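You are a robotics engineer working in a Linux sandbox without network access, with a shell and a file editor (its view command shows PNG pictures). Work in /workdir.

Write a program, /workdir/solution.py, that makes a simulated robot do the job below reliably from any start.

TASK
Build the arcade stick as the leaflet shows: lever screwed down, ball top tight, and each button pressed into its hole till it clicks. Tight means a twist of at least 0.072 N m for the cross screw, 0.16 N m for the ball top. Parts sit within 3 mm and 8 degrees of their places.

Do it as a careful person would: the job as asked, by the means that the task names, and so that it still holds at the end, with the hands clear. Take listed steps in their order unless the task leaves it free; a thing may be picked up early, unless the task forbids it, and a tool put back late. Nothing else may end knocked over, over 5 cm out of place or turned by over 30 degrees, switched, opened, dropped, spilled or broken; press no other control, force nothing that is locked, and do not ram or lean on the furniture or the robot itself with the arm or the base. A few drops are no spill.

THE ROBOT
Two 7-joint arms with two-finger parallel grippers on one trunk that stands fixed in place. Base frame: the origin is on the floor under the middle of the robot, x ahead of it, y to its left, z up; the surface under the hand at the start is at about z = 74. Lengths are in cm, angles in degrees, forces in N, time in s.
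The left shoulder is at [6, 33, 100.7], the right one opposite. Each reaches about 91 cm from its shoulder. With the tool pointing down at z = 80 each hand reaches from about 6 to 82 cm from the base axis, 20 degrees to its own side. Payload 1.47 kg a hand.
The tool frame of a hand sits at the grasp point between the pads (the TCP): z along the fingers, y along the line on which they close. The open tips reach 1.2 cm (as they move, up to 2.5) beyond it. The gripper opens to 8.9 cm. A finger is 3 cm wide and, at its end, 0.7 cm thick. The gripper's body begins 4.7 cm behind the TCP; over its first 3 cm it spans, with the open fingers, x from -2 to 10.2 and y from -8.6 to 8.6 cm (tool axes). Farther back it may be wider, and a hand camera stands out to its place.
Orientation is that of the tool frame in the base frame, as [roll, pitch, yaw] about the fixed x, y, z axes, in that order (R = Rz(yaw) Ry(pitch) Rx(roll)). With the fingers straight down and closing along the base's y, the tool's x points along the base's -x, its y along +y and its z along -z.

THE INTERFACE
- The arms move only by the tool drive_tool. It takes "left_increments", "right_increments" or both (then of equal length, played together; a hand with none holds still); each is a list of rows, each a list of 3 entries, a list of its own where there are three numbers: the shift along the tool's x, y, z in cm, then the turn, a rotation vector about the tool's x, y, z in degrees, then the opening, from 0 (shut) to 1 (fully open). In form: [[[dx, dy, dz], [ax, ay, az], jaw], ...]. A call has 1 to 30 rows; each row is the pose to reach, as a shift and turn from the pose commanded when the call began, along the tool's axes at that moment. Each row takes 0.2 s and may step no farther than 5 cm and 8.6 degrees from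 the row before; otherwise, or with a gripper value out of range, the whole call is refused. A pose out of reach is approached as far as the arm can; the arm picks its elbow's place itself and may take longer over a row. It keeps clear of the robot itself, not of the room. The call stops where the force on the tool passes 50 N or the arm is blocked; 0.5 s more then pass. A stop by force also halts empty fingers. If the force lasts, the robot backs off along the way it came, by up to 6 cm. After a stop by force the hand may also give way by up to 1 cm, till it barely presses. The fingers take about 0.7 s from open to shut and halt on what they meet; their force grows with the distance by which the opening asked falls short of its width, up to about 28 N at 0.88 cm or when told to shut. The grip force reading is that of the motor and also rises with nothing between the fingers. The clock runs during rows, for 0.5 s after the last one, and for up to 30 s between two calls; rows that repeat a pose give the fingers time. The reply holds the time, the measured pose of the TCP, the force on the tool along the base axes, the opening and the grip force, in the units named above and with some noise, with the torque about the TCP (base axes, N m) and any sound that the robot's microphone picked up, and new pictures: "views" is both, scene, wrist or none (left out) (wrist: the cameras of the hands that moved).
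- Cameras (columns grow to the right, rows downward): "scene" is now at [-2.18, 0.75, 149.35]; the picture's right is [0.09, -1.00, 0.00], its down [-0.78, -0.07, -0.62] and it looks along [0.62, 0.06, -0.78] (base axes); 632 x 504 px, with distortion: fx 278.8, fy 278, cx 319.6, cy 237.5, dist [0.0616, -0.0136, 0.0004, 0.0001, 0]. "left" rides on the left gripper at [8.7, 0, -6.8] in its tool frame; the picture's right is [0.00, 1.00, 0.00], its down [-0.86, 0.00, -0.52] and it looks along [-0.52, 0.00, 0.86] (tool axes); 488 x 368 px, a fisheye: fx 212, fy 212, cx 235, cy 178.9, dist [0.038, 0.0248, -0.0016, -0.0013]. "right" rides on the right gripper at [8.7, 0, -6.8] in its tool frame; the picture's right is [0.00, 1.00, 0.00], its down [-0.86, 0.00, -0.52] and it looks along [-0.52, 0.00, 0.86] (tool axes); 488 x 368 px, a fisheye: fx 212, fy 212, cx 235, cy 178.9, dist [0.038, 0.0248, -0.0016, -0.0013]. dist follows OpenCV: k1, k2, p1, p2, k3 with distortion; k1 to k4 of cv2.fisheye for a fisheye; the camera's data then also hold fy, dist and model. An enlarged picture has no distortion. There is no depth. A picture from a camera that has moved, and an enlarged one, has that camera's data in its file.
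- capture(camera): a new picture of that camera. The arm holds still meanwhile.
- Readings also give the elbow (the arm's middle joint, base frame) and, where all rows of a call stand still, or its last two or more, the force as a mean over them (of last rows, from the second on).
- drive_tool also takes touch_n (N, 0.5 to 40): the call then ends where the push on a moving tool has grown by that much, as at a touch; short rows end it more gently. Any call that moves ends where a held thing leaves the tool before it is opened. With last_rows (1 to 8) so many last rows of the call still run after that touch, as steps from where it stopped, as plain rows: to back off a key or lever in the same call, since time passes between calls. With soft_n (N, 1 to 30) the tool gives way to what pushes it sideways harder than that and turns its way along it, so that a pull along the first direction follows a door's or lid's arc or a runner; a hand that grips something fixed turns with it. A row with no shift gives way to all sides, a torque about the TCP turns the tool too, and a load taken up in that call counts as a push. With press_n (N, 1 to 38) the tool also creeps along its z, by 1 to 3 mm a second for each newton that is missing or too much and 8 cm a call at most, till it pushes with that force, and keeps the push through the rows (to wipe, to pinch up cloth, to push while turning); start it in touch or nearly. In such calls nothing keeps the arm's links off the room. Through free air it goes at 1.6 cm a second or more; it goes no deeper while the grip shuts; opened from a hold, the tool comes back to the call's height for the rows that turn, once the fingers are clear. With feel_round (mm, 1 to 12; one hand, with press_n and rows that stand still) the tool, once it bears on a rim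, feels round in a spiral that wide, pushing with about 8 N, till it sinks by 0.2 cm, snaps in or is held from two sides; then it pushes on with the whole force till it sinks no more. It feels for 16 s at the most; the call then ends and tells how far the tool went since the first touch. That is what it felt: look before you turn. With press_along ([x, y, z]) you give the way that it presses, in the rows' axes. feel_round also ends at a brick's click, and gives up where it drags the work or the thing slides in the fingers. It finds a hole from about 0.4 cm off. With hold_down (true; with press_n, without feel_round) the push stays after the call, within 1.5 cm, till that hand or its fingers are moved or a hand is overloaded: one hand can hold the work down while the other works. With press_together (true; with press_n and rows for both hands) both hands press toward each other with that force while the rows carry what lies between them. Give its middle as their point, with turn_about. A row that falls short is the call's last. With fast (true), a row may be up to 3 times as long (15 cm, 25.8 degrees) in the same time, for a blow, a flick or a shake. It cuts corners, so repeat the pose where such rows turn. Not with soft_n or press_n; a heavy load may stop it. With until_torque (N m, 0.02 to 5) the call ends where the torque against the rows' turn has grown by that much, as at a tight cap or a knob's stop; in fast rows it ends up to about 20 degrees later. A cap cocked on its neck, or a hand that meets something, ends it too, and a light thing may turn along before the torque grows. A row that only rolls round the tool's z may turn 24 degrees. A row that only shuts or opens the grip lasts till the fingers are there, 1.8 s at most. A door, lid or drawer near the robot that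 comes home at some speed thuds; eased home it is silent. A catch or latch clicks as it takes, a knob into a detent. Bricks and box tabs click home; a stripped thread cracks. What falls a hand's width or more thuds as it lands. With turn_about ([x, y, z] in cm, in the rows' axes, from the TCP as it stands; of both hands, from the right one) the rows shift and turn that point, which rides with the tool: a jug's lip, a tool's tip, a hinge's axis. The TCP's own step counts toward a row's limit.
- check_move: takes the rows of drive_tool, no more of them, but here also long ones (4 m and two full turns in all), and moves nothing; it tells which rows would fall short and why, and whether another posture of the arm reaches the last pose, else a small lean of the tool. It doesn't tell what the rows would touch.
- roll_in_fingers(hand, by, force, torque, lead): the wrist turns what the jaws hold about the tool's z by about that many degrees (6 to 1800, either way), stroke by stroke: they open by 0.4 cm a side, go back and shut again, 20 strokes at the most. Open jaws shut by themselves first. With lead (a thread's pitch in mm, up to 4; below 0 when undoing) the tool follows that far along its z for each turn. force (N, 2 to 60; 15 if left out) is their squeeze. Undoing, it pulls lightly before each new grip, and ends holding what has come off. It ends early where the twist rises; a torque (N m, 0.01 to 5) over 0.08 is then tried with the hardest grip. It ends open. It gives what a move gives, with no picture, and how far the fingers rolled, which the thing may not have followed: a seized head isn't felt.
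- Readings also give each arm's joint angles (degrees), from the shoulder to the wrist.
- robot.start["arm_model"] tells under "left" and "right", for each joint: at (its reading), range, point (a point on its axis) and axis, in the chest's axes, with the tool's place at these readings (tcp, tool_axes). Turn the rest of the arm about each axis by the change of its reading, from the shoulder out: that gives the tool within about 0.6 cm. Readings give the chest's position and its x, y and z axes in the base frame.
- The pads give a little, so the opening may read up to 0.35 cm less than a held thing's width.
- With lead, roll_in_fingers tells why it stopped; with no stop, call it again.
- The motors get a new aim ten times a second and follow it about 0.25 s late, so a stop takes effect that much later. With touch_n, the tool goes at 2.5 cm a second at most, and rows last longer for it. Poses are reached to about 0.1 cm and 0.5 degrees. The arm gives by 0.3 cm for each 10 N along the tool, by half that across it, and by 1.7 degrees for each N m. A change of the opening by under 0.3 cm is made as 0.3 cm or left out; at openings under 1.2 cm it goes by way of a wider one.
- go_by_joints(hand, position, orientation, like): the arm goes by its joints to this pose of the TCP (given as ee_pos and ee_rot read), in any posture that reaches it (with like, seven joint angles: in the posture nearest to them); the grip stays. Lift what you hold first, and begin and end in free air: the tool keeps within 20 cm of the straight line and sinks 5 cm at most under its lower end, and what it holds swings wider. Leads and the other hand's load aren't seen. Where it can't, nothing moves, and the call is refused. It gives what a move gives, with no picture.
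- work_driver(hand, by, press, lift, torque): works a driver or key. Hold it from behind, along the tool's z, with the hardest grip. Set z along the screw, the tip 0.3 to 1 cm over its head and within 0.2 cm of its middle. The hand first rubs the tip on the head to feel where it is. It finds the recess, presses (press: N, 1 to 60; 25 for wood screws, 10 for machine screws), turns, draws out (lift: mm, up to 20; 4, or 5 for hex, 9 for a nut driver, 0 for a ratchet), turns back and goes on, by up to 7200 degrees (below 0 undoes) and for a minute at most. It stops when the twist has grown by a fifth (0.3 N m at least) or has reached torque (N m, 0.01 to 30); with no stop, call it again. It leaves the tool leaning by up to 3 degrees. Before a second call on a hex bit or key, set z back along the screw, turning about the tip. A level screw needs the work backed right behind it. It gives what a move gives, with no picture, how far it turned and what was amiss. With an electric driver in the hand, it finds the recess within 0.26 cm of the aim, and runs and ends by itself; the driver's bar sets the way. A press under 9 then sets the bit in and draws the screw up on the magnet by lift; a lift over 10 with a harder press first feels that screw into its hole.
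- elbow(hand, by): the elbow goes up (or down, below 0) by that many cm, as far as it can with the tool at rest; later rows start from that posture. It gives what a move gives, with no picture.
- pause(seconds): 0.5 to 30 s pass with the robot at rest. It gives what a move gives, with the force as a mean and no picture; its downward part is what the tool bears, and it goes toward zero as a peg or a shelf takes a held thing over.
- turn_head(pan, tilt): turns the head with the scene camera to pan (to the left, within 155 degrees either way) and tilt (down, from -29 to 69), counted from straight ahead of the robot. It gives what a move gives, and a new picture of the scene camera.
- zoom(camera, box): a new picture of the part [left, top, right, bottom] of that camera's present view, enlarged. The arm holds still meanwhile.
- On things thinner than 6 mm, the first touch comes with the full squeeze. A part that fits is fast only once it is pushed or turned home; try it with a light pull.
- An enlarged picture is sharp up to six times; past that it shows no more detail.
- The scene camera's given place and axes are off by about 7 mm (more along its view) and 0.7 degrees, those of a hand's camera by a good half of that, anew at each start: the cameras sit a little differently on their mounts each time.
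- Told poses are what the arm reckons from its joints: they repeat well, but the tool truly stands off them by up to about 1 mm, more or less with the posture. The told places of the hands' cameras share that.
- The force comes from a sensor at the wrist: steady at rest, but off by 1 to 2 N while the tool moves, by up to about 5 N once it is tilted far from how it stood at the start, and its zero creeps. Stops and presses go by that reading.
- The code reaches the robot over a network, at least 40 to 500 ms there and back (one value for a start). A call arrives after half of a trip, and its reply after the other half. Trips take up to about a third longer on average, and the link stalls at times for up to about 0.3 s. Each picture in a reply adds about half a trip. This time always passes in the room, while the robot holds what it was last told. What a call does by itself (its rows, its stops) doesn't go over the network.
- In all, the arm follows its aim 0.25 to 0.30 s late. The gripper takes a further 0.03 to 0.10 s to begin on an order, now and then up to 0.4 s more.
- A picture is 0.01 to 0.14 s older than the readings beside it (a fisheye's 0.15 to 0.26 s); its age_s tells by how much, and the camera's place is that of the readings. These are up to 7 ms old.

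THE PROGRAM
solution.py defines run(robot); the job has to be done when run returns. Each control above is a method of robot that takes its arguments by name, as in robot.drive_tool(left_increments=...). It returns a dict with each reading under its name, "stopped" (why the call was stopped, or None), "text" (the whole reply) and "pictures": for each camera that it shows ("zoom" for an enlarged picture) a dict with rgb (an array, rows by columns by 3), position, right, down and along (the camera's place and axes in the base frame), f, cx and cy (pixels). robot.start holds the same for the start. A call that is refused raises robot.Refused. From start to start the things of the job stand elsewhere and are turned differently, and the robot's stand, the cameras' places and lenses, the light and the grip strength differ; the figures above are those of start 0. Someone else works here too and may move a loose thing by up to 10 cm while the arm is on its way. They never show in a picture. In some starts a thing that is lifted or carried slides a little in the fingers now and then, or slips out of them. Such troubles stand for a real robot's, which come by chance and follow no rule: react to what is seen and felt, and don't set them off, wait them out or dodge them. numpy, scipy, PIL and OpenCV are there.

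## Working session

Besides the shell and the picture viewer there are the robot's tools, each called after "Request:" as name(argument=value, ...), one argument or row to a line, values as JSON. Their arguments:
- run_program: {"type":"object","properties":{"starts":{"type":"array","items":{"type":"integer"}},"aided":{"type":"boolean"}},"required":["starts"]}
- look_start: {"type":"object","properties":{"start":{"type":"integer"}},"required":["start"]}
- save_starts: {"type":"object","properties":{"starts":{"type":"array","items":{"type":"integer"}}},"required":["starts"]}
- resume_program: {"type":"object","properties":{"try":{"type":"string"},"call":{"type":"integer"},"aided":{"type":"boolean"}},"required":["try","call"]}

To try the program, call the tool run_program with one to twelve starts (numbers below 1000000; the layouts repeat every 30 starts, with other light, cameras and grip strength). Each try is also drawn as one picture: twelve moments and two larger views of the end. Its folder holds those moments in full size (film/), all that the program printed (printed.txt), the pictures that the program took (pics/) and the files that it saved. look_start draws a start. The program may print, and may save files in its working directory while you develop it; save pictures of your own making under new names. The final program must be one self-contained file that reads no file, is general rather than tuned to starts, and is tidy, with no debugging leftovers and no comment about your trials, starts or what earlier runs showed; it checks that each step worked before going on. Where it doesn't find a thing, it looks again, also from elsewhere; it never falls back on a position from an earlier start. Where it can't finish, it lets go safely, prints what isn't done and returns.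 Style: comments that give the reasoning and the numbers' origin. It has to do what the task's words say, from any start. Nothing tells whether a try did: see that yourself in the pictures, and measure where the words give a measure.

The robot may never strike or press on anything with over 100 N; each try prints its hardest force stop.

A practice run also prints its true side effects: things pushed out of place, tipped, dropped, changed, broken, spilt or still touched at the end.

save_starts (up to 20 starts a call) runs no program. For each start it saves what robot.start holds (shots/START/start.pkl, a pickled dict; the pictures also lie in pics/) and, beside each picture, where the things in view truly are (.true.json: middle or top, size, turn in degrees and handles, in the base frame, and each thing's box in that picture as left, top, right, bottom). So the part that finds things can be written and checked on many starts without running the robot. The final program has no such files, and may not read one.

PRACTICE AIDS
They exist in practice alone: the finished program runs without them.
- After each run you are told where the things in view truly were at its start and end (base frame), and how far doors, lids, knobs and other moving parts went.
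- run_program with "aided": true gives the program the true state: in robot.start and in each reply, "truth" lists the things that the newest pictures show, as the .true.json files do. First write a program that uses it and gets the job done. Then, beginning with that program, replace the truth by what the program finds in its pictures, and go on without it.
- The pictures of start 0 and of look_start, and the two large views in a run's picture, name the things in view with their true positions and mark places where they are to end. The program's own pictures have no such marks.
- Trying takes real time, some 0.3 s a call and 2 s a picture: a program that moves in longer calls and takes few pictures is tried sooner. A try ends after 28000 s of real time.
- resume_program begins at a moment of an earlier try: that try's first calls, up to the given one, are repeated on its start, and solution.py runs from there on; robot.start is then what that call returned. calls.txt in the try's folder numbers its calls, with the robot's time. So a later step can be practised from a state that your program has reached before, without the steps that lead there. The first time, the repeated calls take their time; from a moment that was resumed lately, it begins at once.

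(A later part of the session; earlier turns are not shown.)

```bash
cd /workdir/dev && cat p5_bench.py
```

```text
# ---------------------------------------------------------------- what lies where

# Where each part's frame ends up, in the case's frame.
SEATS = {'lever': SQUARE_HOLE - 3.0 * UP, 'washer': SQUARE_HOLE + 0.9 * UP, 'ball': SQUARE_HOLE + 5.1 * UP,
         **{name: hole + 0.25 * UP for name, hole in zip(SCREWS, SCREW_HOLES)},
         **{name: hole - FLANGE_BOTTOM * UP for name, (hole, _) in BUTTON_HOLES.items()}}
# How far above that it may be seen once it has dropped in. Loose screws stand 0.5 high.
PLAY = {'lever': 0.25, 'washer': 0.3, 'ball': 0.3, **dict.fromkeys(SCREWS, 0.9), **dict.fromkeys(BUTTON_HOLES, 0.5)}
# A screw that has not dropped in leans in its hole: its tilts, each with how far its head then stands out.
LEANING = ((23, 0.45), (31, 0.75), (39, 1.05), (55, 1.2), (73, 1.35))

# Where the hands' cameras go to look the table over (y is mirrored for the right one). The second
# set sees into what the tall things hide from the first; it is added when something has gone amiss.
FIRST_SCAN = ((42, 42), (68, 42), (68, 14), (42, 14))
SECOND_SCAN = ((36, 28), (54, 54), (77, 32), (71, 3), (55, 26))
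SCAN_HEIGHT = 114

LEAST_SCORE = 0.14      # of a sighting in a wide view; the grey button on the grey table gets about 0.2
LEAST_SHARE = 0.35      # of an outline in a close view; an outline in the wrong place gets under 0.3


def least_share(name):
    """The buttons and the ball have clear outlines, but are so alike that each half fits the others."""
    return 0.55 if name in BUTTON_HOLES or name == 'ball' else LEAST_SHARE


class Held:
    """A part in a hand: its pose in the tool frame, the Grip that it was taken by, and the tilt at which it lay."""

    def __init__(self, name, grip, origin, axes, tilt):
        self.name, self.grip, self.origin, self.axes, self.tilt = name, grip, origin, axes, tilt
        self.as_taken = origin, axes

    def spheres(self):
        spheres = KINDS[self.name].spheres
        return np.c_[self.origin + spheres[:, :3] @ self.axes.T, spheres[:, 3]]

    def pose(self, hand):
        return hand.to_base(self.origin), hand.axes @ self.axes

    def tool_poses(self, origins, axes):
        """The poses of the tool that bring the part to these poses."""
        tools = axes @ self.axes.T
        return origins - tools @ self.origin, tools


class Bench:
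    """What is known of the things on the table, and the looking that keeps it up to date."""

    def __init__(self, robot):
        self.robot, self.room, self.poses = robot, Room(), {}
        self.placed = []        # the parts that sit in the case, and so move with it
        self.missed = []        # (name, place) of sightings that a close look did not bear out
        self.partings = []      # (name, place) of each part as it left a hand, the latest first
        self.gripped = []       # the pose of the tool at each try to take something
        self.green_side = None  # where the green end of the driver's bar pointed when it stood in its block
        self.surveys = 0
        self.hands = self.left, self.right = [Hand(robot, name, self.room, self.partings) for name in ('left', 'right')]
        for hand, partner in (self.hands, self.hands[::-1]):
            hand.camera, hand.partner = Camera(robot, hand.name, hand), partner
        self.head = Camera(robot, 'scene')

    def put(self, name, origin, axes):
        self.poses[name], self.room[name] = (origin, axes), KINDS[name].blocks(origin, axes)
        for part in self.placed if name == 'case' else ():
            self.put(part, *self.seat(part))

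    def forget(self, name):
        self.poses.pop(name, None)
        self.room.pop(name, None)

    def pose(self, name):
        if name not in self.poses:
            raise Failed(f'the {name} is nowhere to be seen')
        return self.poses[name]

    def middle(self, name):
        origin, axes = self.pose(name)
        return origin + axes @ KINDS[name].middle

    def seat(self, name):
        origin, axes = self.pose('case')
        return origin + axes @ SEATS[name], axes

    def floor(self, place):
        """The point on which a thing would lie at this place: on the table, the case, the rack or the lever's plate."""
        under = [self.room[name][0] for name in ('case', 'rack', 'block', 'lever') if name in self.room]
        return at_height(place, max([TABLE] + [block.top for block in under if block.level_distance(place) < 0]))

    def nearer_hand(self, point):
        return self.left if point[1] > 0 else self.right

    # ---- close looks

    def in_sight(self, eyes, name):
        """Which of these camera places have a free line of sight to a thing."""
        point = self.middle(name) + 0.5 * UP
        line = point + np.linspace(0.05, 1, 24)[:, None, None] * (eyes - point)
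        return self.room.distance(line, skip=[name]).min(0) > 0.3

    def peer(self, hand, name, away_from=None, heights=(7, 11, 16, 22), leans=(25, 10, 40, 55),
             facings=(0, -40, 40, -80, 80, -120, 120)):
        """Takes a hand's camera to a close, free view of a thing, if asked a different one than before."""
        point = self.middle(name)
        outward = bearing(point - hand.arm.shoulder)
        options = [(height, tool_axes(outward + facing, lean)) for height in heights for lean in leans for facing in facings]
        tools = np.array([tool for _, tool in options])
        positions = point + np.outer([height for height, _ in options], UP) - 2 * tools[:, :, 2]
        eyes, hand.opening = hand.camera.eyes(positions, tools), hand.opening if hand.held else FULL_OPEN
        good = (hand.rate(positions, tools, hand.opening) > 2) & self.in_sight(eyes, name)
        if away_from is not None:
            good &= np.linalg.norm((eyes - away_from)[:, :2], axis=1) > 6
        return any(hand.travel(positions[k], tools[k]) for k in np.flatnonzero(good)[:4])

    def sight(self, hand, name, span=1.0, focus=None):
        """Measures a thing, or its part round `focus`, from where the hand is. It may lie up to `span` off."""
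        kind, (origin, axes) = KINDS[name], self.pose(name)
        solid = case_solid(self.placed) if name == 'case' else kind.solid
        view = hand.camera.look(self.middle(name) if focus is None else focus, min(kind.size, 8) + span + 0.6)
        view.floor = self.floor(origin)[2] - 0.1 if name in BUTTON_HOLES else 0
        turnable = kind.period or name in BUTTON_HOLES and kind.nearest_rest(axes) == 85
        turns = np.arange(-4 - 2 * span, 5 + 2 * span) * 2 if turnable else (0,)
        grain = float(np.clip(kind.size / 25, 0.04, 0.12))
        _, origin, axes = search(view, solid, [(origin, turn(a * UP) @ axes) for a in turns], span, grain)
        origin, axes, share = settle([view], solid, origin, axes, np.diag([0.15, 0.15, 0.05]),
                                     [2 * UP] if turnable else [], (2.5 * grain, 1.2 * grain, 0.6 * grain))
        if share < least_share(name):
            self.missed.append((name, self.middle(name)))
            raise Failed(f'the {name} is not where it was')
        self.put(name, origin, axes)
        return view

    def circle_ball(self):
        """Looks for the ball's hole from low down, on three sides. False if it can't be told how the ball lies."""
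        hand, looks = self.nearer_hand(self.middle('ball')), []
        for side in (-120, 0, 120):
            if self.peer(hand, 'ball', heights=(4, 7), leans=(-35, -20, 0), facings=side + np.array([0, -20, 20])):
                looks.append((self.sight(hand, 'ball', span=2), self.middle('ball')))
        if looks:
            self.put('ball', self.middle('ball'), ball_axes(looks))
        return len(looks) == 3 or tilt_of(self.pose('ball')[1]) > 0

    def sight_held(self, hand):
        """Measures how a part sits in the fingers; it may have slid down, or turned between the pads."""
        held, kind = hand.held, KINDS[hand.held.name]
        origin, axes = held.pose(hand)
        along, across, down = hand.axes.T

        def look(point, radius):
            view = hand.camera.look(origin + axes @ point, radius)
            view.load = NOTHING
            return view

        def swung(tilts):
            return [(origin + (axes - turned) @ held.grip.point, turned) for turned in turn(np.outer(tilts, across)) @ axes]

        if held.name == 'driver':
            # The cross on its top tells how far it has slid, and then the bit how it leans.
            views, grain = [look(17.5 * UP, 8), look(UP, 2.4)], 0.05
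            origin = driver_by_cross(views[0], origin, axes, across)
            _, origin, axes = search(views[1], driver_solid(DRIVER_CHIN, DRIVER_BIT), swung(np.arange(-4, 4.01, 0.1)),
                                     0.24, 0.03, np.array([across, UP]))
            solid, turns = driver_solid(DRIVER_CROSS, DRIVER_SIDES, DRIVER_CHIN, DRIVER_BIT), [across, 0.5 * along]
        else:
            views, grain = [look(kind.centre, kind.size + 0.7)], float(np.clip(kind.size / 40, 0.025, 0.08))
            solid, turns = kind.solid, [] if held.name == 'ball' else [3 * across, 0.7 * along]
            _, origin, axes = search(views[0], solid, swung(range(-21, 22, 3) if turns else [0]), 16 * grain, grain,
                                     np.array([across / 8, UP]))
        origin, axes, share = settle(views, solid, origin, axes, [0.12 * along, 0.05 * across, 0.08 * down], turns,
                                     (2.5 * grain, 1.5 * grain, grain), held.grip.point)
        if share < LEAST_SHARE:
            raise Failed(f'the {held.name} does not sit in the fingers as it should')
        held.origin, held.axes = hand.to_tool(origin), hand.axes.T @ axes

    def seen_seated(self, hand, name):
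        """Whether a part is seen in its seat, from where the hand is."""
        kind, (seat, axes), play = KINDS[name], self.seat(name), PLAY[name]
        view = hand.camera.look(seat + kind.middle + play / 2 * UP, kind.size + play / 2 + 0.6)
        view.floor = seat[2] if name in SCREWS else CASE_TOP - 0.1
        grain = float(np.clip(kind.size / 40, 0.025, 0.08))
        _, origin, _ = search(view, kind.solid, [(seat + play / 2 * UP, axes)], play / 2 + 0.15, grain,
                              np.array([hand.axes[:, 1] / 5, UP]))
        origin, _, share = settle([view], kind.solid, origin, axes, np.diag([0.05, 0.05, 0.15]), [], (2 * grain, grain))
        least = 0.55 if name in SCREWS else least_share(name)       # a screw that leans in its hole still gets 0.4
        return share > least and level_gap(origin, seat) < 0.3 and origin[2] - seat[2] < play

    def confirm(self, hand, name, looked_at=True):
        """Checks that a part sits in its seat, if need be from a second side. If so it now belongs to the case."""
        self.put(name, *self.seat(name))
        seated = looked_at and self.seen_seated(hand, name)
        if not seated and self.peer(hand, name, hand.camera.eyes(hand.position, hand.axes), leans=(0, 10, 25, 40)):
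            with contextlib.suppress(Failed):       # the last hole to be filled leaves little to see of the case
                self.sight(hand, 'case', focus=self.seat('lever')[0] + 8 * self.pose('case')[1][:, 0] + 3 * UP)
            seated = self.seen_seated(hand, name)
        if seated:
            self.placed.append(name)
        else:
            self.forget(name)
        return seated

    def likely_poses(self, name, place):
        """The ways in which a part may lie at a place. A button may also stand, or be cocked, in a hole there."""
        kind, floor = KINDS[name], self.floor(place)
        poses = [kind.resting(floor, yaw, tilt) for tilt in ((0,) if name == 'ball' else kind.rests)
                 for yaw in (range(0, 360, 6) if tilt % 180 or name == 'lever' else (0,))]
        if name == 'ball' and level_gap(place, self.seat(name)[0]) < 1.5:
            return [(self.seat(name)[0] + height * UP, np.eye(3)) for height in (0, 0.3, 0.6, 0.9)]
        if name == 'washer':
            poses.append((at_height(place, WASHER_TOP), np.eye(3)))
        for other in BUTTON_HOLES if name in BUTTON_HOLES else ():
            mouth = at_height(self.seat(other)[0], CASE_TOP)
            if other not in self.placed and level_gap(mouth, place) < 2.5:
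                poses += [(mouth - depth * axes[:, 2], axes) for depth in (0.4, 1.0, 1.7, 2.3)
                          for axes in [np.eye(3)] + [tipped(yaw, 12) for yaw in range(0, 360, 45)]]
        return poses

    def two_views(self, name, origin, axes, span):
        """Close views of a part that lies within `span` of this pose: from two sides, if those can be had."""
        kind, hand, views = KINDS[name], self.nearer_hand(origin), []
        self.put(name, origin, axes)
        while len(views) < 2 and self.peer(hand, name, views[0].eye if views else None):
            views.append(hand.camera.look(origin + axes @ kind.centre, kind.size + span))
        self.forget(name)
        return views

    def inspect_screw_hole(self, name):
        """Looks for a screw that leans in its hole with only its tip in. Returns whether it is there."""
        hole, axes = self.seat(name)
        views = self.two_views(name, hole + UP, axes, 1.0)
        if len(views) < 2:      # from one side alone, a lean toward the camera looks like one away from it
            return False
        for view in views:
            view.floor = hole[2]
        poses = [(hole + out * axes[:, 2], axes) for tilt, out in LEANING for axes in (tipped(yaw, tilt) for yaw in range(0, 360, 10))]
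        matches = max(zip(*(trials(view, SCREW, poses, 0.2, 0.03) for view in views)),
                      key=lambda matches: sum(score for score, _, _ in matches))
        fits = [settle([view], SCREW, origin, axes, 0.06 * np.eye(3), 4 * LEVEL, (0.06, 0.03))
                for view, (_, origin, axes) in zip(views, matches)]
        if min(share for _, _, share in fits) > 0.5:        # the empty hole gets about 0.4
            self.put(name, *fits[-1][:2])
        return name in self.poses

    def inspect(self, name, place, span=1.2):
        """Looks closely for a part within `span` of a place, however it may lie. Returns whether it is there."""
        self.forget(name)
        kind, poses, floor = KINDS[name], self.likely_poses(name, place), self.floor(place)[2]
        views = self.two_views(name, *poses[0], span)
        if not views:
            return False
        for view in views:
            view.floor = floor - 0.1

        def best(options):      # at a wrong height, the views disagree about the place
            option = max(options, key=lambda matches: np.mean([score for score, _, _ in matches])
                         - 0.15 * min(level_gap(matches[0][1], matches[-1][1]), 1))
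            return max(option, key=lambda match: match[0])

        def fitted(origin, axes):
            cocked = name in BUTTON_HOLES and origin[2] < floor - 0.2
            turns = 5 * LEVEL if cocked else [3 * UP] if kind.period or kind.nearest_rest(axes) == 85 else []
            origin, axes, _ = settle(views, kind.solid, origin, axes, np.diag([0.2, 0.2, 0.3 if cocked else 0.05]),
                                     turns, (0.3, 0.15, 0.08), kind.middle)
            # Each posture of the arm has its own small error, so each view is judged by itself.
            shares = [settle([view], kind.solid, search(view, kind.solid, [(origin, axes)], 0.3, 0.05)[1], axes,
                             0.08 * np.eye(3), [], (0.12, 0.06))[2] for view in views]
            return min(shares), origin, axes

        if name in SCREWS:
            score, origin, axes = best(zip(*(screw_matches(view, poses) for view in views)))
            origin, axes, _ = settle(views, SCREW, origin, axes, np.diag([0.08, 0.08, 0.04]), [3 * UP], (0.1, 0.06, 0.03))
            there = score > 0.76        # a screw matches by 0.9, the edges of other things by 0.7 at most
            if not there and floor > TABLE:
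                # Up on the case, holes and edges draw any rough match to themselves, so each direction is fitted.
                options = zip(*(trials(view, SCREW, poses, span, 0.08) for view in views))
                share, origin, axes = max((fitted(*best([option])[1:]) for option in options), key=lambda fit: fit[0])
                there = share > 0.55
        else:
            # A rough match can't tell one end of a button from the other, so each way of lying is fitted.
            ways = [[pose for pose in poses if kind.nearest_rest(pose[1]) == tilt] for tilt in kind.rests]
            share, origin, axes = max((fitted(*best(zip(*(trials(view, kind.solid, way, span, 0.08) for view in views)))[1:])
                                       for way in ways if way), key=lambda fit: fit[0])
            there = share > least_share(name)
        # It must not be a neighbour that was taken for it.
        if there and self.room.distance(origin + axes @ kind.middle + 0.1 * UP, skip=['case', 'rack', 'lever']) > 0.1:
            self.put(name, origin, axes)
        return name in self.poses

    # ---- looking the whole table over

    def scan(self, places):
        """Wide views from above, by hand."""
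        views = {hand: [] for hand in self.hands}
        for hand in self.hands:
            hand.opening = hand.opening if hand.held else FULL_OPEN
            for x, y in places:
                eye = np.array([x, y * hand.arm.side, SCAN_HEIGHT])
                tool = tool_axes(bearing(eye - hand.arm.shoulder), 15)
                if hand.travel(eye - tool @ hand.camera.mount[0], tool):
                    views[hand].append(hand.camera.look(at_height(eye, TABLE), 20))
        return views

    def find(self, name, views, skip=()):
        """Takes the best sighting of a thing. Each time that a close look missed it there halves a place's score."""
        found = [(score / 2 ** sum(name == other and level_gap(origin, place) < 1.5 for other, place in self.missed), origin, axes)
                 for score, origin, axes in sightings(views, KINDS[name], self.room.blocks(skip)) if score > LEAST_SCORE]
        if found:
            self.put(name, *max(found, key=lambda item: item[0])[1:])

    def survey(self):
        """Finds anew all that is neither in the case nor in a hand."""
        if not self.surveys:
            # Till the tall things are found, all is taken to be as high as the driver, and the leaflet behind.
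            self.room['unknown'] = [Block((50, 0), 97, 60, 160), Block((100, 0), 101, 40, 160)]
        for hand in self.hands:
            hand.rest()
        overviews = [self.head.look(np.array(point), radius)
                     for point, radius in (((60.0, 30, 85), 38), ((60.0, -30, 85), 38), ((88.0, 3, 86), 45))]
        by_hand = self.scan(FIRST_SCAN + SECOND_SCAN if self.surveys else FIRST_SCAN)
        views = sum(by_hand.values(), [])
        in_hand = [hand.held.name for hand in self.hands if hand.held]
        # The red button and the ball are alike in colour and size, and what is lost may have fallen over.
        doubtful = ['red', 'ball'] + [name for name in KINDS if self.surveys and name not in self.poses]
        doubtful += [name for name, _ in self.missed] + [name for name, (_, axes) in self.poses.items() if tilt_of(axes) > 30]
        for name in KINDS:
            if name not in self.placed:
                self.forget(name)
        self.room.pop('unknown', None)
        self.find('case', views, skip=self.placed)
        if not self.surveys:        # the hands' cameras may still be off by 1.5 cm at that distance
            self.room['leaflet'] = [LeafletBlock(*find_leaflet(overviews[2], views), 1.5)]
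        if 'driver' not in in_hand:
            self.find('driver', overviews[:2], skip=list(self.room))
            # The head camera may be 3 cm off.
            self.room['driver'] = [Block(self.middle('driver'), DRIVER_TIP + DRIVER_LENGTH, radius=6)]
        for hand in self.hands:
            if not hand.camera.error.any():
                self.put('case', *calibrate(hand, *self.pose('case'), by_hand[hand]))
        if not self.surveys:
            self.room['leaflet'] = [LeafletBlock(*find_leaflet(overviews[2], views), 0.4)]
        self.surveys += 1
        if 'driver' not in in_hand:
            self.find_driver(views)
        self.find_parts(views, in_hand, doubtful)
        if self.surveys == 1 and any(name not in self.poses for name in KINDS):
            self.find_parts(views + sum(self.scan(SECOND_SCAN).values(), []), in_hand, doubtful)

    def find_driver(self, views):
        """Measures the driver from close by. Its top is square, so the block and the bar have to tell how it is turned."""
        hand = self.nearer_hand(self.middle('driver'))
        if not self.peer(hand, 'driver'):
            raise Failed('the driver cannot be looked at')
        self.sight(hand, 'driver', span=4)
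        origin, axes = self.pose('driver')
        views = [view for view in views if view.shows(view.project(origin))]

        def block_score(turned):
            return sum(search(view, KINDS['block'].solid, [(at_height(origin, TABLE), turned)], 0.5, 0.1)[0] for view in views)

        def bar_score(turned):      # if no red end shows, it is taken the way that suits the arm
            reds = [view.colours(view.project(origin + DRIVER_RED_END @ turned.T)[None], tints(view))[..., 1] > 0.6 for view in views]
            return np.sum(reds), turned[:, 1] @ (origin - hand.arm.shoulder)

        axes = max((axes, turn(90 * UP) @ axes), key=block_score)
        axes = max((axes, turn(180 * UP) @ axes), key=bar_score)
        self.put('driver', origin, axes)
        self.put('block', at_height(origin, TABLE), axes)
        self.green_side = axes[:, 1]

    def find_parts(self, views, in_hand, doubtful):
        missing = [name for name in KINDS if name not in (*self.poses, *in_hand)]
        # Large things come first, since each thing that is found is ruled out for the rest.
        for name in missing:
            if name not in SCREWS:
                self.find(name, views, skip=['rack'] if name == 'washer' else [])
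        if 'rack' in self.poses and 'washer' in self.poses and 'washer' not in self.placed:
            origin, axes = self.poses['rack']
            if (self.middle('washer') - origin) @ axes[:, 0] > 0:
                self.put('rack', origin, turn(180 * UP) @ axes)
        if 'ball' in missing:
            self.forget('ball')     # it may have taken the red button's place
        for name in missing:
            if KINDS[name].rests and (name in doubtful or name not in self.poses):
                self.hunt(name, views)

    def hunt(self, name, views):
        """Looks closely at the places where a part may be, the likeliest first, till it is found."""
        self.forget(name)
        kind, seat = KINDS[name], self.seat(name)[0]
        # The two screws can't be told apart, so either may lie where the other was lost.
        left_at = [place for other, place in self.partings if KINDS[other].solid is kind.solid
                   and not (other in self.placed and level_gap(place, self.seat(other)[0]) < 1)]
        if name != 'ball' and any(level_gap(place, seat) < 2.5 for place in left_at):
            if self.confirm(self.nearer_hand(seat), name, looked_at=False):
                return
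            if name in SCREWS and (self.inspect_screw_hole(name) or self.inspect(name, seat, 3.0)):
                return
        others = self.room.blocks(['rack'] if name == 'washer' else [])
        upright = [] if name in SCREWS else [origin for score, origin, _ in sightings(views, kind, others) if score > LEAST_SCORE]
        on_case = [place for place in specks(views, kind, self.room.blocks(['case']), CASE_TOP, left_at)
                   if self.floor(place)[2] > TABLE] if self.surveys > 1 else []
        on_table, tried = specks(views, kind, others, TABLE, left_at), []
        for places, most, span in ((upright, 2, 1.2), (on_table, 5, 1.2), (left_at, 2, 3.0), (on_case, 4, 1.5)):
            last = len(tried) + most
            for place in places:
                if len(tried) < last and (places is left_at or all(level_gap(place, other) > 1.3 for other in tried)):
                    tried.append(place)
                    if self.inspect(name, place, span):
                        return
```

```bash
cd /workdir/dev && cat p6_handling.py
```

```text
# ---------------------------------------------------------------- taking, carrying and setting down

class Grip:
    """A way to take a part: its `point` comes to lie at `hold` in the tool frame.

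    The fingers come down from `rise` above, `opening` apart, and should then read `width`. The tool
    may have any of `facings` (counted from the part's x, each at its cost) and of `leans`. For a `low`
    part the fingertips have to stand on what it lies on.
    """

    def __init__(self, point, hold, opening, width, facings, leans=(0,), rise=4.0, costs=0.0, low=False):
        self.point, self.hold = np.array(point, float), np.array(hold, float)
        self.opening, self.width, self.facings, self.leans = opening, width, facings, leans
        self.rise, self.costs, self.low = rise, costs, low

    def poses(self, origin, axes, lean):
        tools = np.array([tool_axes(bearing(axes[:, 1]) - 90 + facing, lean) for facing in self.facings])
        return origin + axes @ self.point - tools @ self.hold, tools

    def snug(self):
        """This grip for a tight corner: the angles come in finer steps, and the fingers pass the part by only 0.35."""
        facings = np.add.outer(self.facings, (-5, 0, 5)).ravel()
        opening = self.opening if self.low else self.width + 0.7        # a screw that lies askew needs it all
        return Grip(self.point, self.hold, opening, self.width, facings, range(min(self.leans), max(self.leans) + 1, 5),
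                    self.rise, np.repeat(self.costs + np.zeros(len(self.facings)), 3), self.low)


ALL_ROUND = range(0, 360, 15)
FAR_LEANS = (0, 15, 30, 45, 60)     # each 15 degrees add about 5 cm of reach
# Round parts are held near the pads' lowest corner, so that a leaning hand still brings them far down.
RIM_HOLD = (-0.6, 0, 1.7)
# A screw is held by its head in that very corner, where its shank can swing clear of the pads.
HEAD_HOLD = (-1.12, 0, 2.09)


def button_grip(name, leans):
    flange = 2 * BUTTON_HOLES[name][1] + 0.3
    return Grip(2.62 * UP, RIM_HOLD, flange + 1.3, flange, ALL_ROUND, leans)


# The grips by which things can be put into their places (the red end of the driver's bar would hide its bit) ...
FITTING_GRIPS = {
    'lever': Grip(2.35 * UP, tip_reach(PLATE_WIDTH) * UP, 5.8, PLATE_WIDTH, (90, 270), rise=6.5),
    'driver': Grip(19.6 * UP, (0, 0, 0), 6.2, DRIVER_SIDE, (90, 270), rise=8.5, costs=np.array([0, 3])),
    'washer': Grip(-0.1 * UP, RIM_HOLD, 5.0, 3.7, ALL_ROUND, (0, 10, 20, 30)),
    'ball': Grip((0, 0, 0), 1.5 * UP, 5.0, 3.36, ALL_ROUND, rise=4.5),
    **{name: Grip(0.15 * UP, HEAD_HOLD, 2.2, 0.88, (0,), low=True) for name in SCREWS},
    **{name: button_grip(name, (0, 10, 20, 30, 40)) for name in BUTTON_HOLES}}
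# ... and the freer ones by which they can be fetched to where those are possible.
ASKEW = np.arange(-45, 46, 15)
MOVING_GRIPS = {
    'lever': Grip(5.6 * UP, (-0.4, 0, 1.8), 2.6, 0.9, ALL_ROUND, FAR_LEANS),
    'washer': FITTING_GRIPS['washer'],
    'ball': Grip((0, 0, 0), (-0.2, 0, 1.9), 5.0, 3.36, ALL_ROUND, FAR_LEANS, rise=4.5),
    **{name: Grip(0.15 * UP, HEAD_HOLD, 2.4, 0.88, np.r_[ASKEW, ASKEW + 180], FAR_LEANS,
                  costs=np.tile(np.abs(ASKEW) / 30, 2), low=True) for name in SCREWS},
    **{name: button_grip(name, FAR_LEANS) for name in BUTTON_HOLES}}
# A button that has rolled up against something can only be taken by its ends.
END_TO_END = Grip(BUTTON_HEIGHT / 2 * UP, (-0.8, 0, 1.7), 4.4, BUTTON_HEIGHT, (90, 270), (-20, *FAR_LEANS))
# So can a screw that lies along a wall. In either corner of the pads, the fingers pass it by only 0.3.
WALL_GRIPS = [Grip(-0.49 * UP, (x, 0, 2.14), 3.0, 1.8, np.r_[ASKEW[2:5] + 90, ASKEW[2:5] - 90],
                   costs=np.tile([1, 0, 1], 2), low=True) for x in (-1.2, 1.2)]
WALL_GRIPS += [Grip(0.15 * UP, (x, 0, 2.09), 2.4, 0.88, np.r_[ASKEW, ASKEW + 180], low=True) for x in (-1.2, 1.2)]


def turning_grip(name, tilt):
    """A grip across the plane in which a part is tilted, so that leaning the hand turns the part up."""
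    if name == 'ball':
        point, width = 0, FITTING_GRIPS[name].width
    elif name in SCREWS:
        point, width = -1.2, 0.47       # by the shank
    elif tilt == 180:
        point, width = 0.85, 2 * BUTTON_HOLES[name][1] - 0.05     # by the body, above the flange
    else:
        point, width = 2.62, FITTING_GRIPS[name].width
    # Beyond these leans the camera or the wrist comes down on the table.
    return Grip(point * UP, (0, 0, 2.2 if name in SCREWS else 1.9), width + 1.6, width, (0, 180), range(-40, 61, 5))


def grip_for(bench, name, grips):
    """The grip from this table, unless the part lies so that it needs another."""
    grip, (origin, axes) = grips[name], bench.pose(name)
    tilt = KINDS[name].nearest_rest(axes)
    if name != 'ball' and tilt not in (0, 80):
        return turning_grip(name, tilt)
    height = (origin + axes @ grip.point - bench.floor(origin))[2]
    if (name == 'washer' or name in BUTTON_HOLES) and height < 0.9:
        return Grip(grip.point, (tip_reach(grip.width) - height) * UP, grip.opening, grip.width, ALL_ROUND, low=True)
    return grip


def merits(hand, positions, tools, width, rise, load=NOTHING, skip=()):
    """How good each of these working poses is, with the way down to it; minus infinity if it can't be had."""
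    # The fingertips may be meant to touch down, so the pose itself is judged 0.45 higher.
    clear = np.minimum(hand.rate(positions + 0.45 * UP, tools, width, skip=skip),
                       hand.rate(positions + rise * UP, tools, width, load, skip) - 0.5)
    away = (positions - hand.arm.shoulder)[:, :2]
    outward = (unit(away) * unit(tools[:, :2, 0])).sum(1)
    stretch = np.maximum(np.linalg.norm(away, axis=1) - 55, 0)
    # Leaning outward by over 20 degrees takes the wrist through its straight posture, where it may flip.
    flip = np.maximum((unit(away) * tools[:, :2, 2]).sum(1) - 0.35, 0)
    flat = np.maximum(tools[:, 2, 2] + 0.7, 0)      # beyond 45 degrees the wrist comes low
    return np.where(clear > 0.3, np.minimum(clear, 1.5) + 0.3 * outward - 0.02 * stretch - 3 * flip - 5 * flat, -np.inf)


class Targets:
    """Poses at any of which a part may be let go, coming down from `rise` above; each may have a bonus."""

    def __init__(self, origins, axes, rise, bonus=0.0):
        self.origins, self.axes, self.rise, self.bonus = np.broadcast_to(origins, (len(axes), 3)), axes, rise, bonus

    def merits(self, hand, held):
        return self.bonus + merits(hand, *held.tool_poses(self.origins, self.axes), held.grip.opening, self.rise,
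                                   held.spheres(), [held.name])

    def approach(self, hand):
        """Carries the held part over the best of the poses, and returns that."""
        merit = self.merits(hand, hand.held)
        for k in np.argsort(-merit)[:12]:
            if merit[k] > -np.inf and hand.travel(*hand.held.tool_poses(self.origins[k] + self.rise * UP, self.axes[k]), self.rise):
                return self.origins[k], self.axes[k]
        raise Failed(f'the {hand.held.name} cannot be carried to its place')


def best_way(bench, name, grip, targets):
    """The grip with the hand, lean and facing by which a part is best taken to a target; None if there is none."""
    origin, axes = bench.pose(name)
    best, way = -np.inf, None
    for hand in bench.hands:
        for lean in grip.leans:
            positions, tools = grip.poses(origin, axes, lean)
            taking = merits(hand, positions, tools, grip.opening, grip.rise, skip=[name]) - grip.costs - abs(lean) / 40
            for place, tool in bench.gripped:       # if the part is still here, that way has not worked
                taking -= (level_gap(place, origin) < 3) * np.exp(-np.linalg.norm(turn_of(tool.T @ tools), axis=1) / 30)
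            # From opposite sides a tilted part is turned in opposite ways; otherwise all facings carry alike.
            for k in np.argsort(-taking)[:2 if len(taking) == 2 else 1]:
                if taking[k] > -np.inf:
                    held = Held(name, grip, (origin - positions[k]) @ tools[k], tools[k].T @ axes, 0)
                    merit = taking[k] + targets.merits(hand, held).max()
                    if merit > best:
                        best, way = merit, (grip, hand, lean, k)
    return way


def close_on(bench, name, grip, hand, lean, k):
    """Looks at a thing once more, comes down round it and shuts the fingers on it."""
    def pose(rise):
        positions, tools = grip.poses(*bench.pose(name), lean)
        return positions[k] + rise * UP, tools[k]

    bench.gripped.append(pose(0))
    from_above = bench.in_sight(hand.camera.eyes(*pose(grip.rise))[None], name)[0]
    if not from_above and bench.peer(hand, name):
        bench.sight(hand, name)
    hand.opening = grip.opening
    hand.go(*pose(grip.rise), grip.rise)
    if from_above:
        bench.sight(hand, name, focus=pose(-2)[0] if name == 'case' else None)
    hand.move(*pose(grip.rise - 0.5))
    # Stretched far, the arm may be 0.3 wrong about its height, so for a low part the fingers go on till they touch.
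    position, tool = pose(0)
    beyond, slowly, touch_n, leeway = (0.4, 0.9, 3, 0.6) if grip.low else (0, 0.1, 5, 0.45)
    hand.lower(position - beyond * UP, tool, slowly, touch_n)
    if hand.position[2] - position[2] > leeway:
        raise Failed(f'the fingers met something on the way down to the {name}')
    if abs(hand.set_opening(0) - grip.width) > 0.33:
        hand.set_opening(grip.opening)
        raise Failed(f'the fingers did not get hold of the {name}')


def lift(bench, name, grip, hand, lean, k):
    origin, axes = bench.pose(name)
    tilt = KINDS[name].nearest_rest(axes)
    if grip.low:        # the fingertips stand on what it lies on, at whatever height the arm reckons that
        origin = origin + (hand.position - grip.poses(origin, axes, lean)[0][k]) * UP
    if name in BUTTON_HOLES and tilt == 0:      # the pads set a cocked button straight
        straight = tipped(bearing(axes[:, 1]) - 90, 0)
        origin, axes = origin + (axes - straight) @ grip.point, straight
    origin, axes = hand.to_tool(origin), hand.axes.T @ axes
    origin[1] -= (origin + axes @ grip.point)[1]        # the fingers have centred it
    hand.held = Held(name, grip, origin, axes, tilt)
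    bench.forget(name)
    if hand.shift(grip.rise * UP, step=0.5, touch_n=15) or abs(hand.width - grip.width) > 0.4:
        let_go(hand, grip.rise)
        raise Failed(f'the {name} did not come up with the hand')
    return hand


def take(bench, name, grip, targets):
    """Takes a part so that it can be carried to one of the targets. Returns the hand; None if there is no way."""
    for _ in range(4):
        way = best_way(bench, name, grip, targets)
        if way is None:
            break
        with contextlib.suppress(NoWay):        # the next choice shuns the pose that could not be got to
            close_on(bench, name, *way)
            return lift(bench, name, *way)
    return None


def let_go(hand, rise):
    """Opens just enough to free the part, and goes straight up."""
    hand.part_with()
    hand.set_opening(hand.width + 0.9)
    hand.shift(rise * UP, step=1.0)


def resting_places(bench, name, user, tilt, drop=0.0):
    """Targets for a part at this tilt, `drop` above free spots of the table where the hand `user` can take it upright."""
    kind = KINDS[name]
    spots = np.array([(x, y, TABLE + drop) for x in range(36, 67, 3) for y in range(-36, 37, 3)], float)
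    # The taller a thing is, the more room the hand needs beside it.
    free = np.min([block.level_distance(spots) - 0.3 * (block.top - TABLE) for block in bench.room.blocks([name])], 0)
    reach = np.linalg.norm((spots - user.arm.shoulder)[:, :2], axis=1)
    bonus = np.where((free > kind.size + 1) & (reach > 33) & (reach < 62), np.minimum(free - kind.size, 7) / 3, -np.inf)
    bonus -= 0.02 * np.abs(reach - 50)
    origins, axes, bonuses = [], [], []
    for _ in range(8):
        spot, outward = spots[bonus.argmax()], bearing(spots[bonus.argmax()] - user.arm.shoulder)
        # A screw is taken facing its head, and the wrist can't face the shoulder.
        for yaw in range(-120, 121, 30) if name in SCREWS else range(0, 360, 30):
            for column, value in zip((origins, axes, bonuses), (*kind.resting(spot, outward + yaw, tilt), bonus.max())):
                column.append(value)
        bonus[np.linalg.norm(spots - spot, axis=1) < 8] = -np.inf
    return Targets(np.array(origins), np.array(axes), 4.0, np.array(bonuses))


def set_down(bench, hand, targets):
    """Lowers the held part onto one of these resting places, and lets it go."""
    held, early = hand.held, []
    for _ in range(3):
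        origin, axes = targets.approach(hand)
        position, tool = held.tool_poses(origin - 0.3 * UP, axes)
        hand.lower(position, tool, slowly=1.6 if held.name in SCREWS else 1.0, touch_n=3)
        short = hand.position[2] - position[2]
        # An early touch may be on something unseen. If it is as early at another spot, the part has slid in the fingers.
        if short < 1.7 or any(abs(short - before) < 0.4 for before in early):
            let_go(hand, held.grip.rise)
            bench.put(held.name, origin, axes)
            return
        early.append(short)
        hand.shift(targets.rise * UP)
        targets.bonus = np.where(np.linalg.norm(targets.origins - origin, axis=1) < 5, -np.inf, targets.bonus)
    raise Failed(f'no spot is free for the {held.name}')


def carry_over(bench, name, grip, targets):
    """Takes a part to one of these resting places. False if there is no way."""
    hand = take(bench, name, grip, targets)
    if hand:
        set_down(bench, hand, targets)
        if name != 'ball' and tilt_of(bench.pose(name)[1]) > 30:     # on its side it may have rolled
            bench.inspect(name, bench.middle(name), span=2.0)
    return hand is not None


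def shunt(bench, name, user):
    """Moves a part, as it lies, to a free spot within the upright reach of the hand `user`. False if there is no way."""
    tilt = KINDS[name].nearest_rest(bench.pose(name)[1])
    grips, targets = [grip_for(bench, name, MOVING_GRIPS)], resting_places(bench, name, user, tilt)
    if name in BUTTON_HOLES and tilt == 85:
        grips.append(END_TO_END)
    if name in SCREWS and tilt == 80:
        grips += WALL_GRIPS
    return any(carry_over(bench, name, grip, targets) for grip in grips + [grip.snug() for grip in grips])


def push_case_from(bench, name):
    """Pushes the case 1.5 away from a part that lies too near a wall for the fingers. False if there is no way."""
    origin, axes = bench.pose('case')
    place, half = ((bench.middle(name) - origin) @ axes)[:2], np.array([CASE_LENGTH, CASE_WIDTH]) / 2
    gaps = np.abs(place) - half
    if not 0 < gaps.max() < 4:
        return False
    outward = axes[:, gaps.argmax()] * np.sign(place[gaps.argmax()])
    # The shut fingers come down 3.5 from the wall, to 1.2 below its top, and so pass over the part.
    tips = origin + axes[:, :2] @ np.clip(place, 1 - half, half - 1) + 4.5 * outward - 1.2 * UP
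    tools = np.array([tool_axes(facing, lean) for lean in (0, 15, 30) for facing in ALL_ROUND])
    starts = tips - tip_reach(0) * tools[:, :, 2]
    merit = np.array([np.minimum(merits(hand, starts, tools, 0, 3), merits(hand, starts - 4 * outward, tools, 0, 3, skip=['case']))
                      for hand in bench.hands]) - 5 * tools[:, 2, 2]        # the more upright the better
    if merit.max() == -np.inf:
        return False
    side, k = np.unravel_index(merit.argmax(), merit.shape)
    hand = bench.hands[side]
    hand.opening = 0
    hand.go(starts[k] + 3 * UP, tools[k], 3)
    met_wall = not hand.lower(starts[k], tools[k], slowly=1.0, touch_n=5) and hand.shift(-3 * outward, step=0.2, touch_n=5)
    if met_wall:
        hand.shift(-2.5 * outward, step=0.3)        # the arm and the fingers give by 1 before it slides
        hand.shift(1.5 * outward)
        bench.put('case', origin - outward, axes)
    hand.shift(3 * UP)
    if bench.peer(hand, 'case'):
        bench.sight(hand, 'case', span=2)
    return bool(met_wall)


def make_room(bench, name, user):
    """Moves the case or the nearest loose part away from a part that no hand can get at. False if there is no way."""
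    gaps = {other: level_gap(bench.middle(other), bench.middle(name))
            for other in MOVING_GRIPS if other in bench.poses and other not in (name, *bench.placed)}
    return push_case_from(bench, name) or any(shunt(bench, other, user) for other in sorted(gaps, key=gaps.get) if gaps[other] < 9)


def turn_over(bench, name, user, goal):
    """Sets a part down at the tilt `goal`, which may differ from its own by 100 degrees. False if there is no way."""
    origin, axes = bench.pose(name)
    tilt = KINDS[name].nearest_rest(axes)
    # Held by its shank, a screw is too thin to be set right down by a leaning hand.
    targets = resting_places(bench, name, user, goal, drop=1.2 if name in SCREWS else 0)
    # Standing on an end, it can be tipped in any direction.
    for yaw in bearing(origin - user.arm.shoulder) + np.array([0, 40, -40, 80, -80]) if tilt % 180 == 0 else [bearing(axes[:, 2])]:
        bench.put(name, origin, tipped(yaw, tilt_of(axes)))
        if carry_over(bench, name, turning_grip(name, tilt), targets):
            return True
    return False


def fetch(bench, name, targets):
    """Takes a part by its fitting grip, first turning it up or moving it if need be. Returns the hand."""
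    user, needed = bench.nearer_hand(targets.origins[0]), next(iter(KINDS[name].rests), 0)
    for _ in range(7):
        if name != 'ball' or bench.circle_ball():
            tilt = KINDS[name].nearest_rest(bench.pose(name)[1])
            if tilt == needed:
                hand = take(bench, name, grip_for(bench, name, FITTING_GRIPS), targets)
                if hand:
                    return hand
            elif turn_over(bench, name, user, needed if tilt - needed <= 100 else 85):
                continue
        if name not in MOVING_GRIPS or not (shunt(bench, name, user) or make_room(bench, name, user)):
            break
    raise Failed(f'the {name} cannot be taken so that it reaches its place')


# ---------------------------------------------------------------- putting one thing into another

class WouldNotGoIn(Failed):
    """A part met something at every try."""


class Mating:
    """How a part goes in: its leading point `tip` is taken `depth` past the mouth, and is in from `enough` on.

    The mouth is looked at with the tip `up` above it and `back` from the camera, clear of the line of sight.
    The way down ends at a push of `force`. A part that sits firmly in the fingers can then `feel` its way in.
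    """

    def __init__(self, tip, depth, enough, up, back, yaws=ALL_ROUND, force=4, feel=False):
        self.tip, self.depth, self.enough, self.force = tip * UP, depth, enough, force
        self.up, self.back, self.yaws, self.feel = up, back, yaws, feel

    def targets(self, mouth, axes):
        return Targets(mouth - self.depth * UP - self.tip, turn(np.outer(self.yaws, UP)) @ axes, self.depth + 2.5)


# Where to try after a miss, along and across the fingers: the cameras are least sure along them.
NUDGES = 0.1 * np.array([(0, 0), (0, 0), (1, 0), (-1, 0), (0, 0.8), (0, -0.8), (2, 0), (-2, 0),
                         (1, 1), (-1, -1), (1, -1), (-1, 1)])


def line_up(bench, hand, mating, mouth, aim):
    """Looks at the held part and at the mouth. Returns the tool's pose that puts the tip into the mouth."""
    held, (point, axes) = hand.held, mouth()
    _, target = mating.targets(point, axes).approach(hand)
    yaw = target @ axes.T
    bench.sight_held(hand)
    position, tool = held.tool_poses(point - mating.tip, target)
    if not hand.travel(position + mating.up * UP - mating.back * heading(bearing(tool[:, 0])), tool):
        hand.go(position + 2.5 * UP, tool)
    point, axes = aim()
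    return held.tool_poses(point - mating.tip, yaw @ axes)


def insert(bench, hand, mating, mouth, aim):
    """Lowers the held part into place. mouth() gives the mouth's pose as it is known, aim() after a new look."""
    for nudge in NUDGES:
        position, tool = line_up(bench, hand, mating, mouth, aim)
        position = position + nudge @ [heading(bearing(tool[:, 0]) + a) for a in (0, 90)]
        hand.move(position + max(hand.position[2] - position[2], 0.6) * UP, tool)
        hand.move(position + 0.45 * UP, tool, step=0.7)
        hand.lower(position - mating.depth * UP, tool, slowly=mating.depth + 0.33, touch_n=mating.force)
        for _ in range(2 * mating.feel):        # twice, for the washer has a shoulder to pass on the shaft
            if -0.5 < position[2] - hand.position[2] <= mating.enough:
                hand.hold(press_n=5, feel_round=4, press_along=(-UP @ hand.axes).tolist())
        if position[2] - hand.position[2] > mating.depth + 0.2:     # the fingers have come down on something
            hand.move(at_height(hand.position, position[2] - mating.depth), step=0.5)
        if position[2] - hand.position[2] > mating.enough:
            return
        hand.move(at_height(hand.position, position[2] + 2.5))
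    raise WouldNotGoIn(f'the {hand.held.name} would not go in')
```

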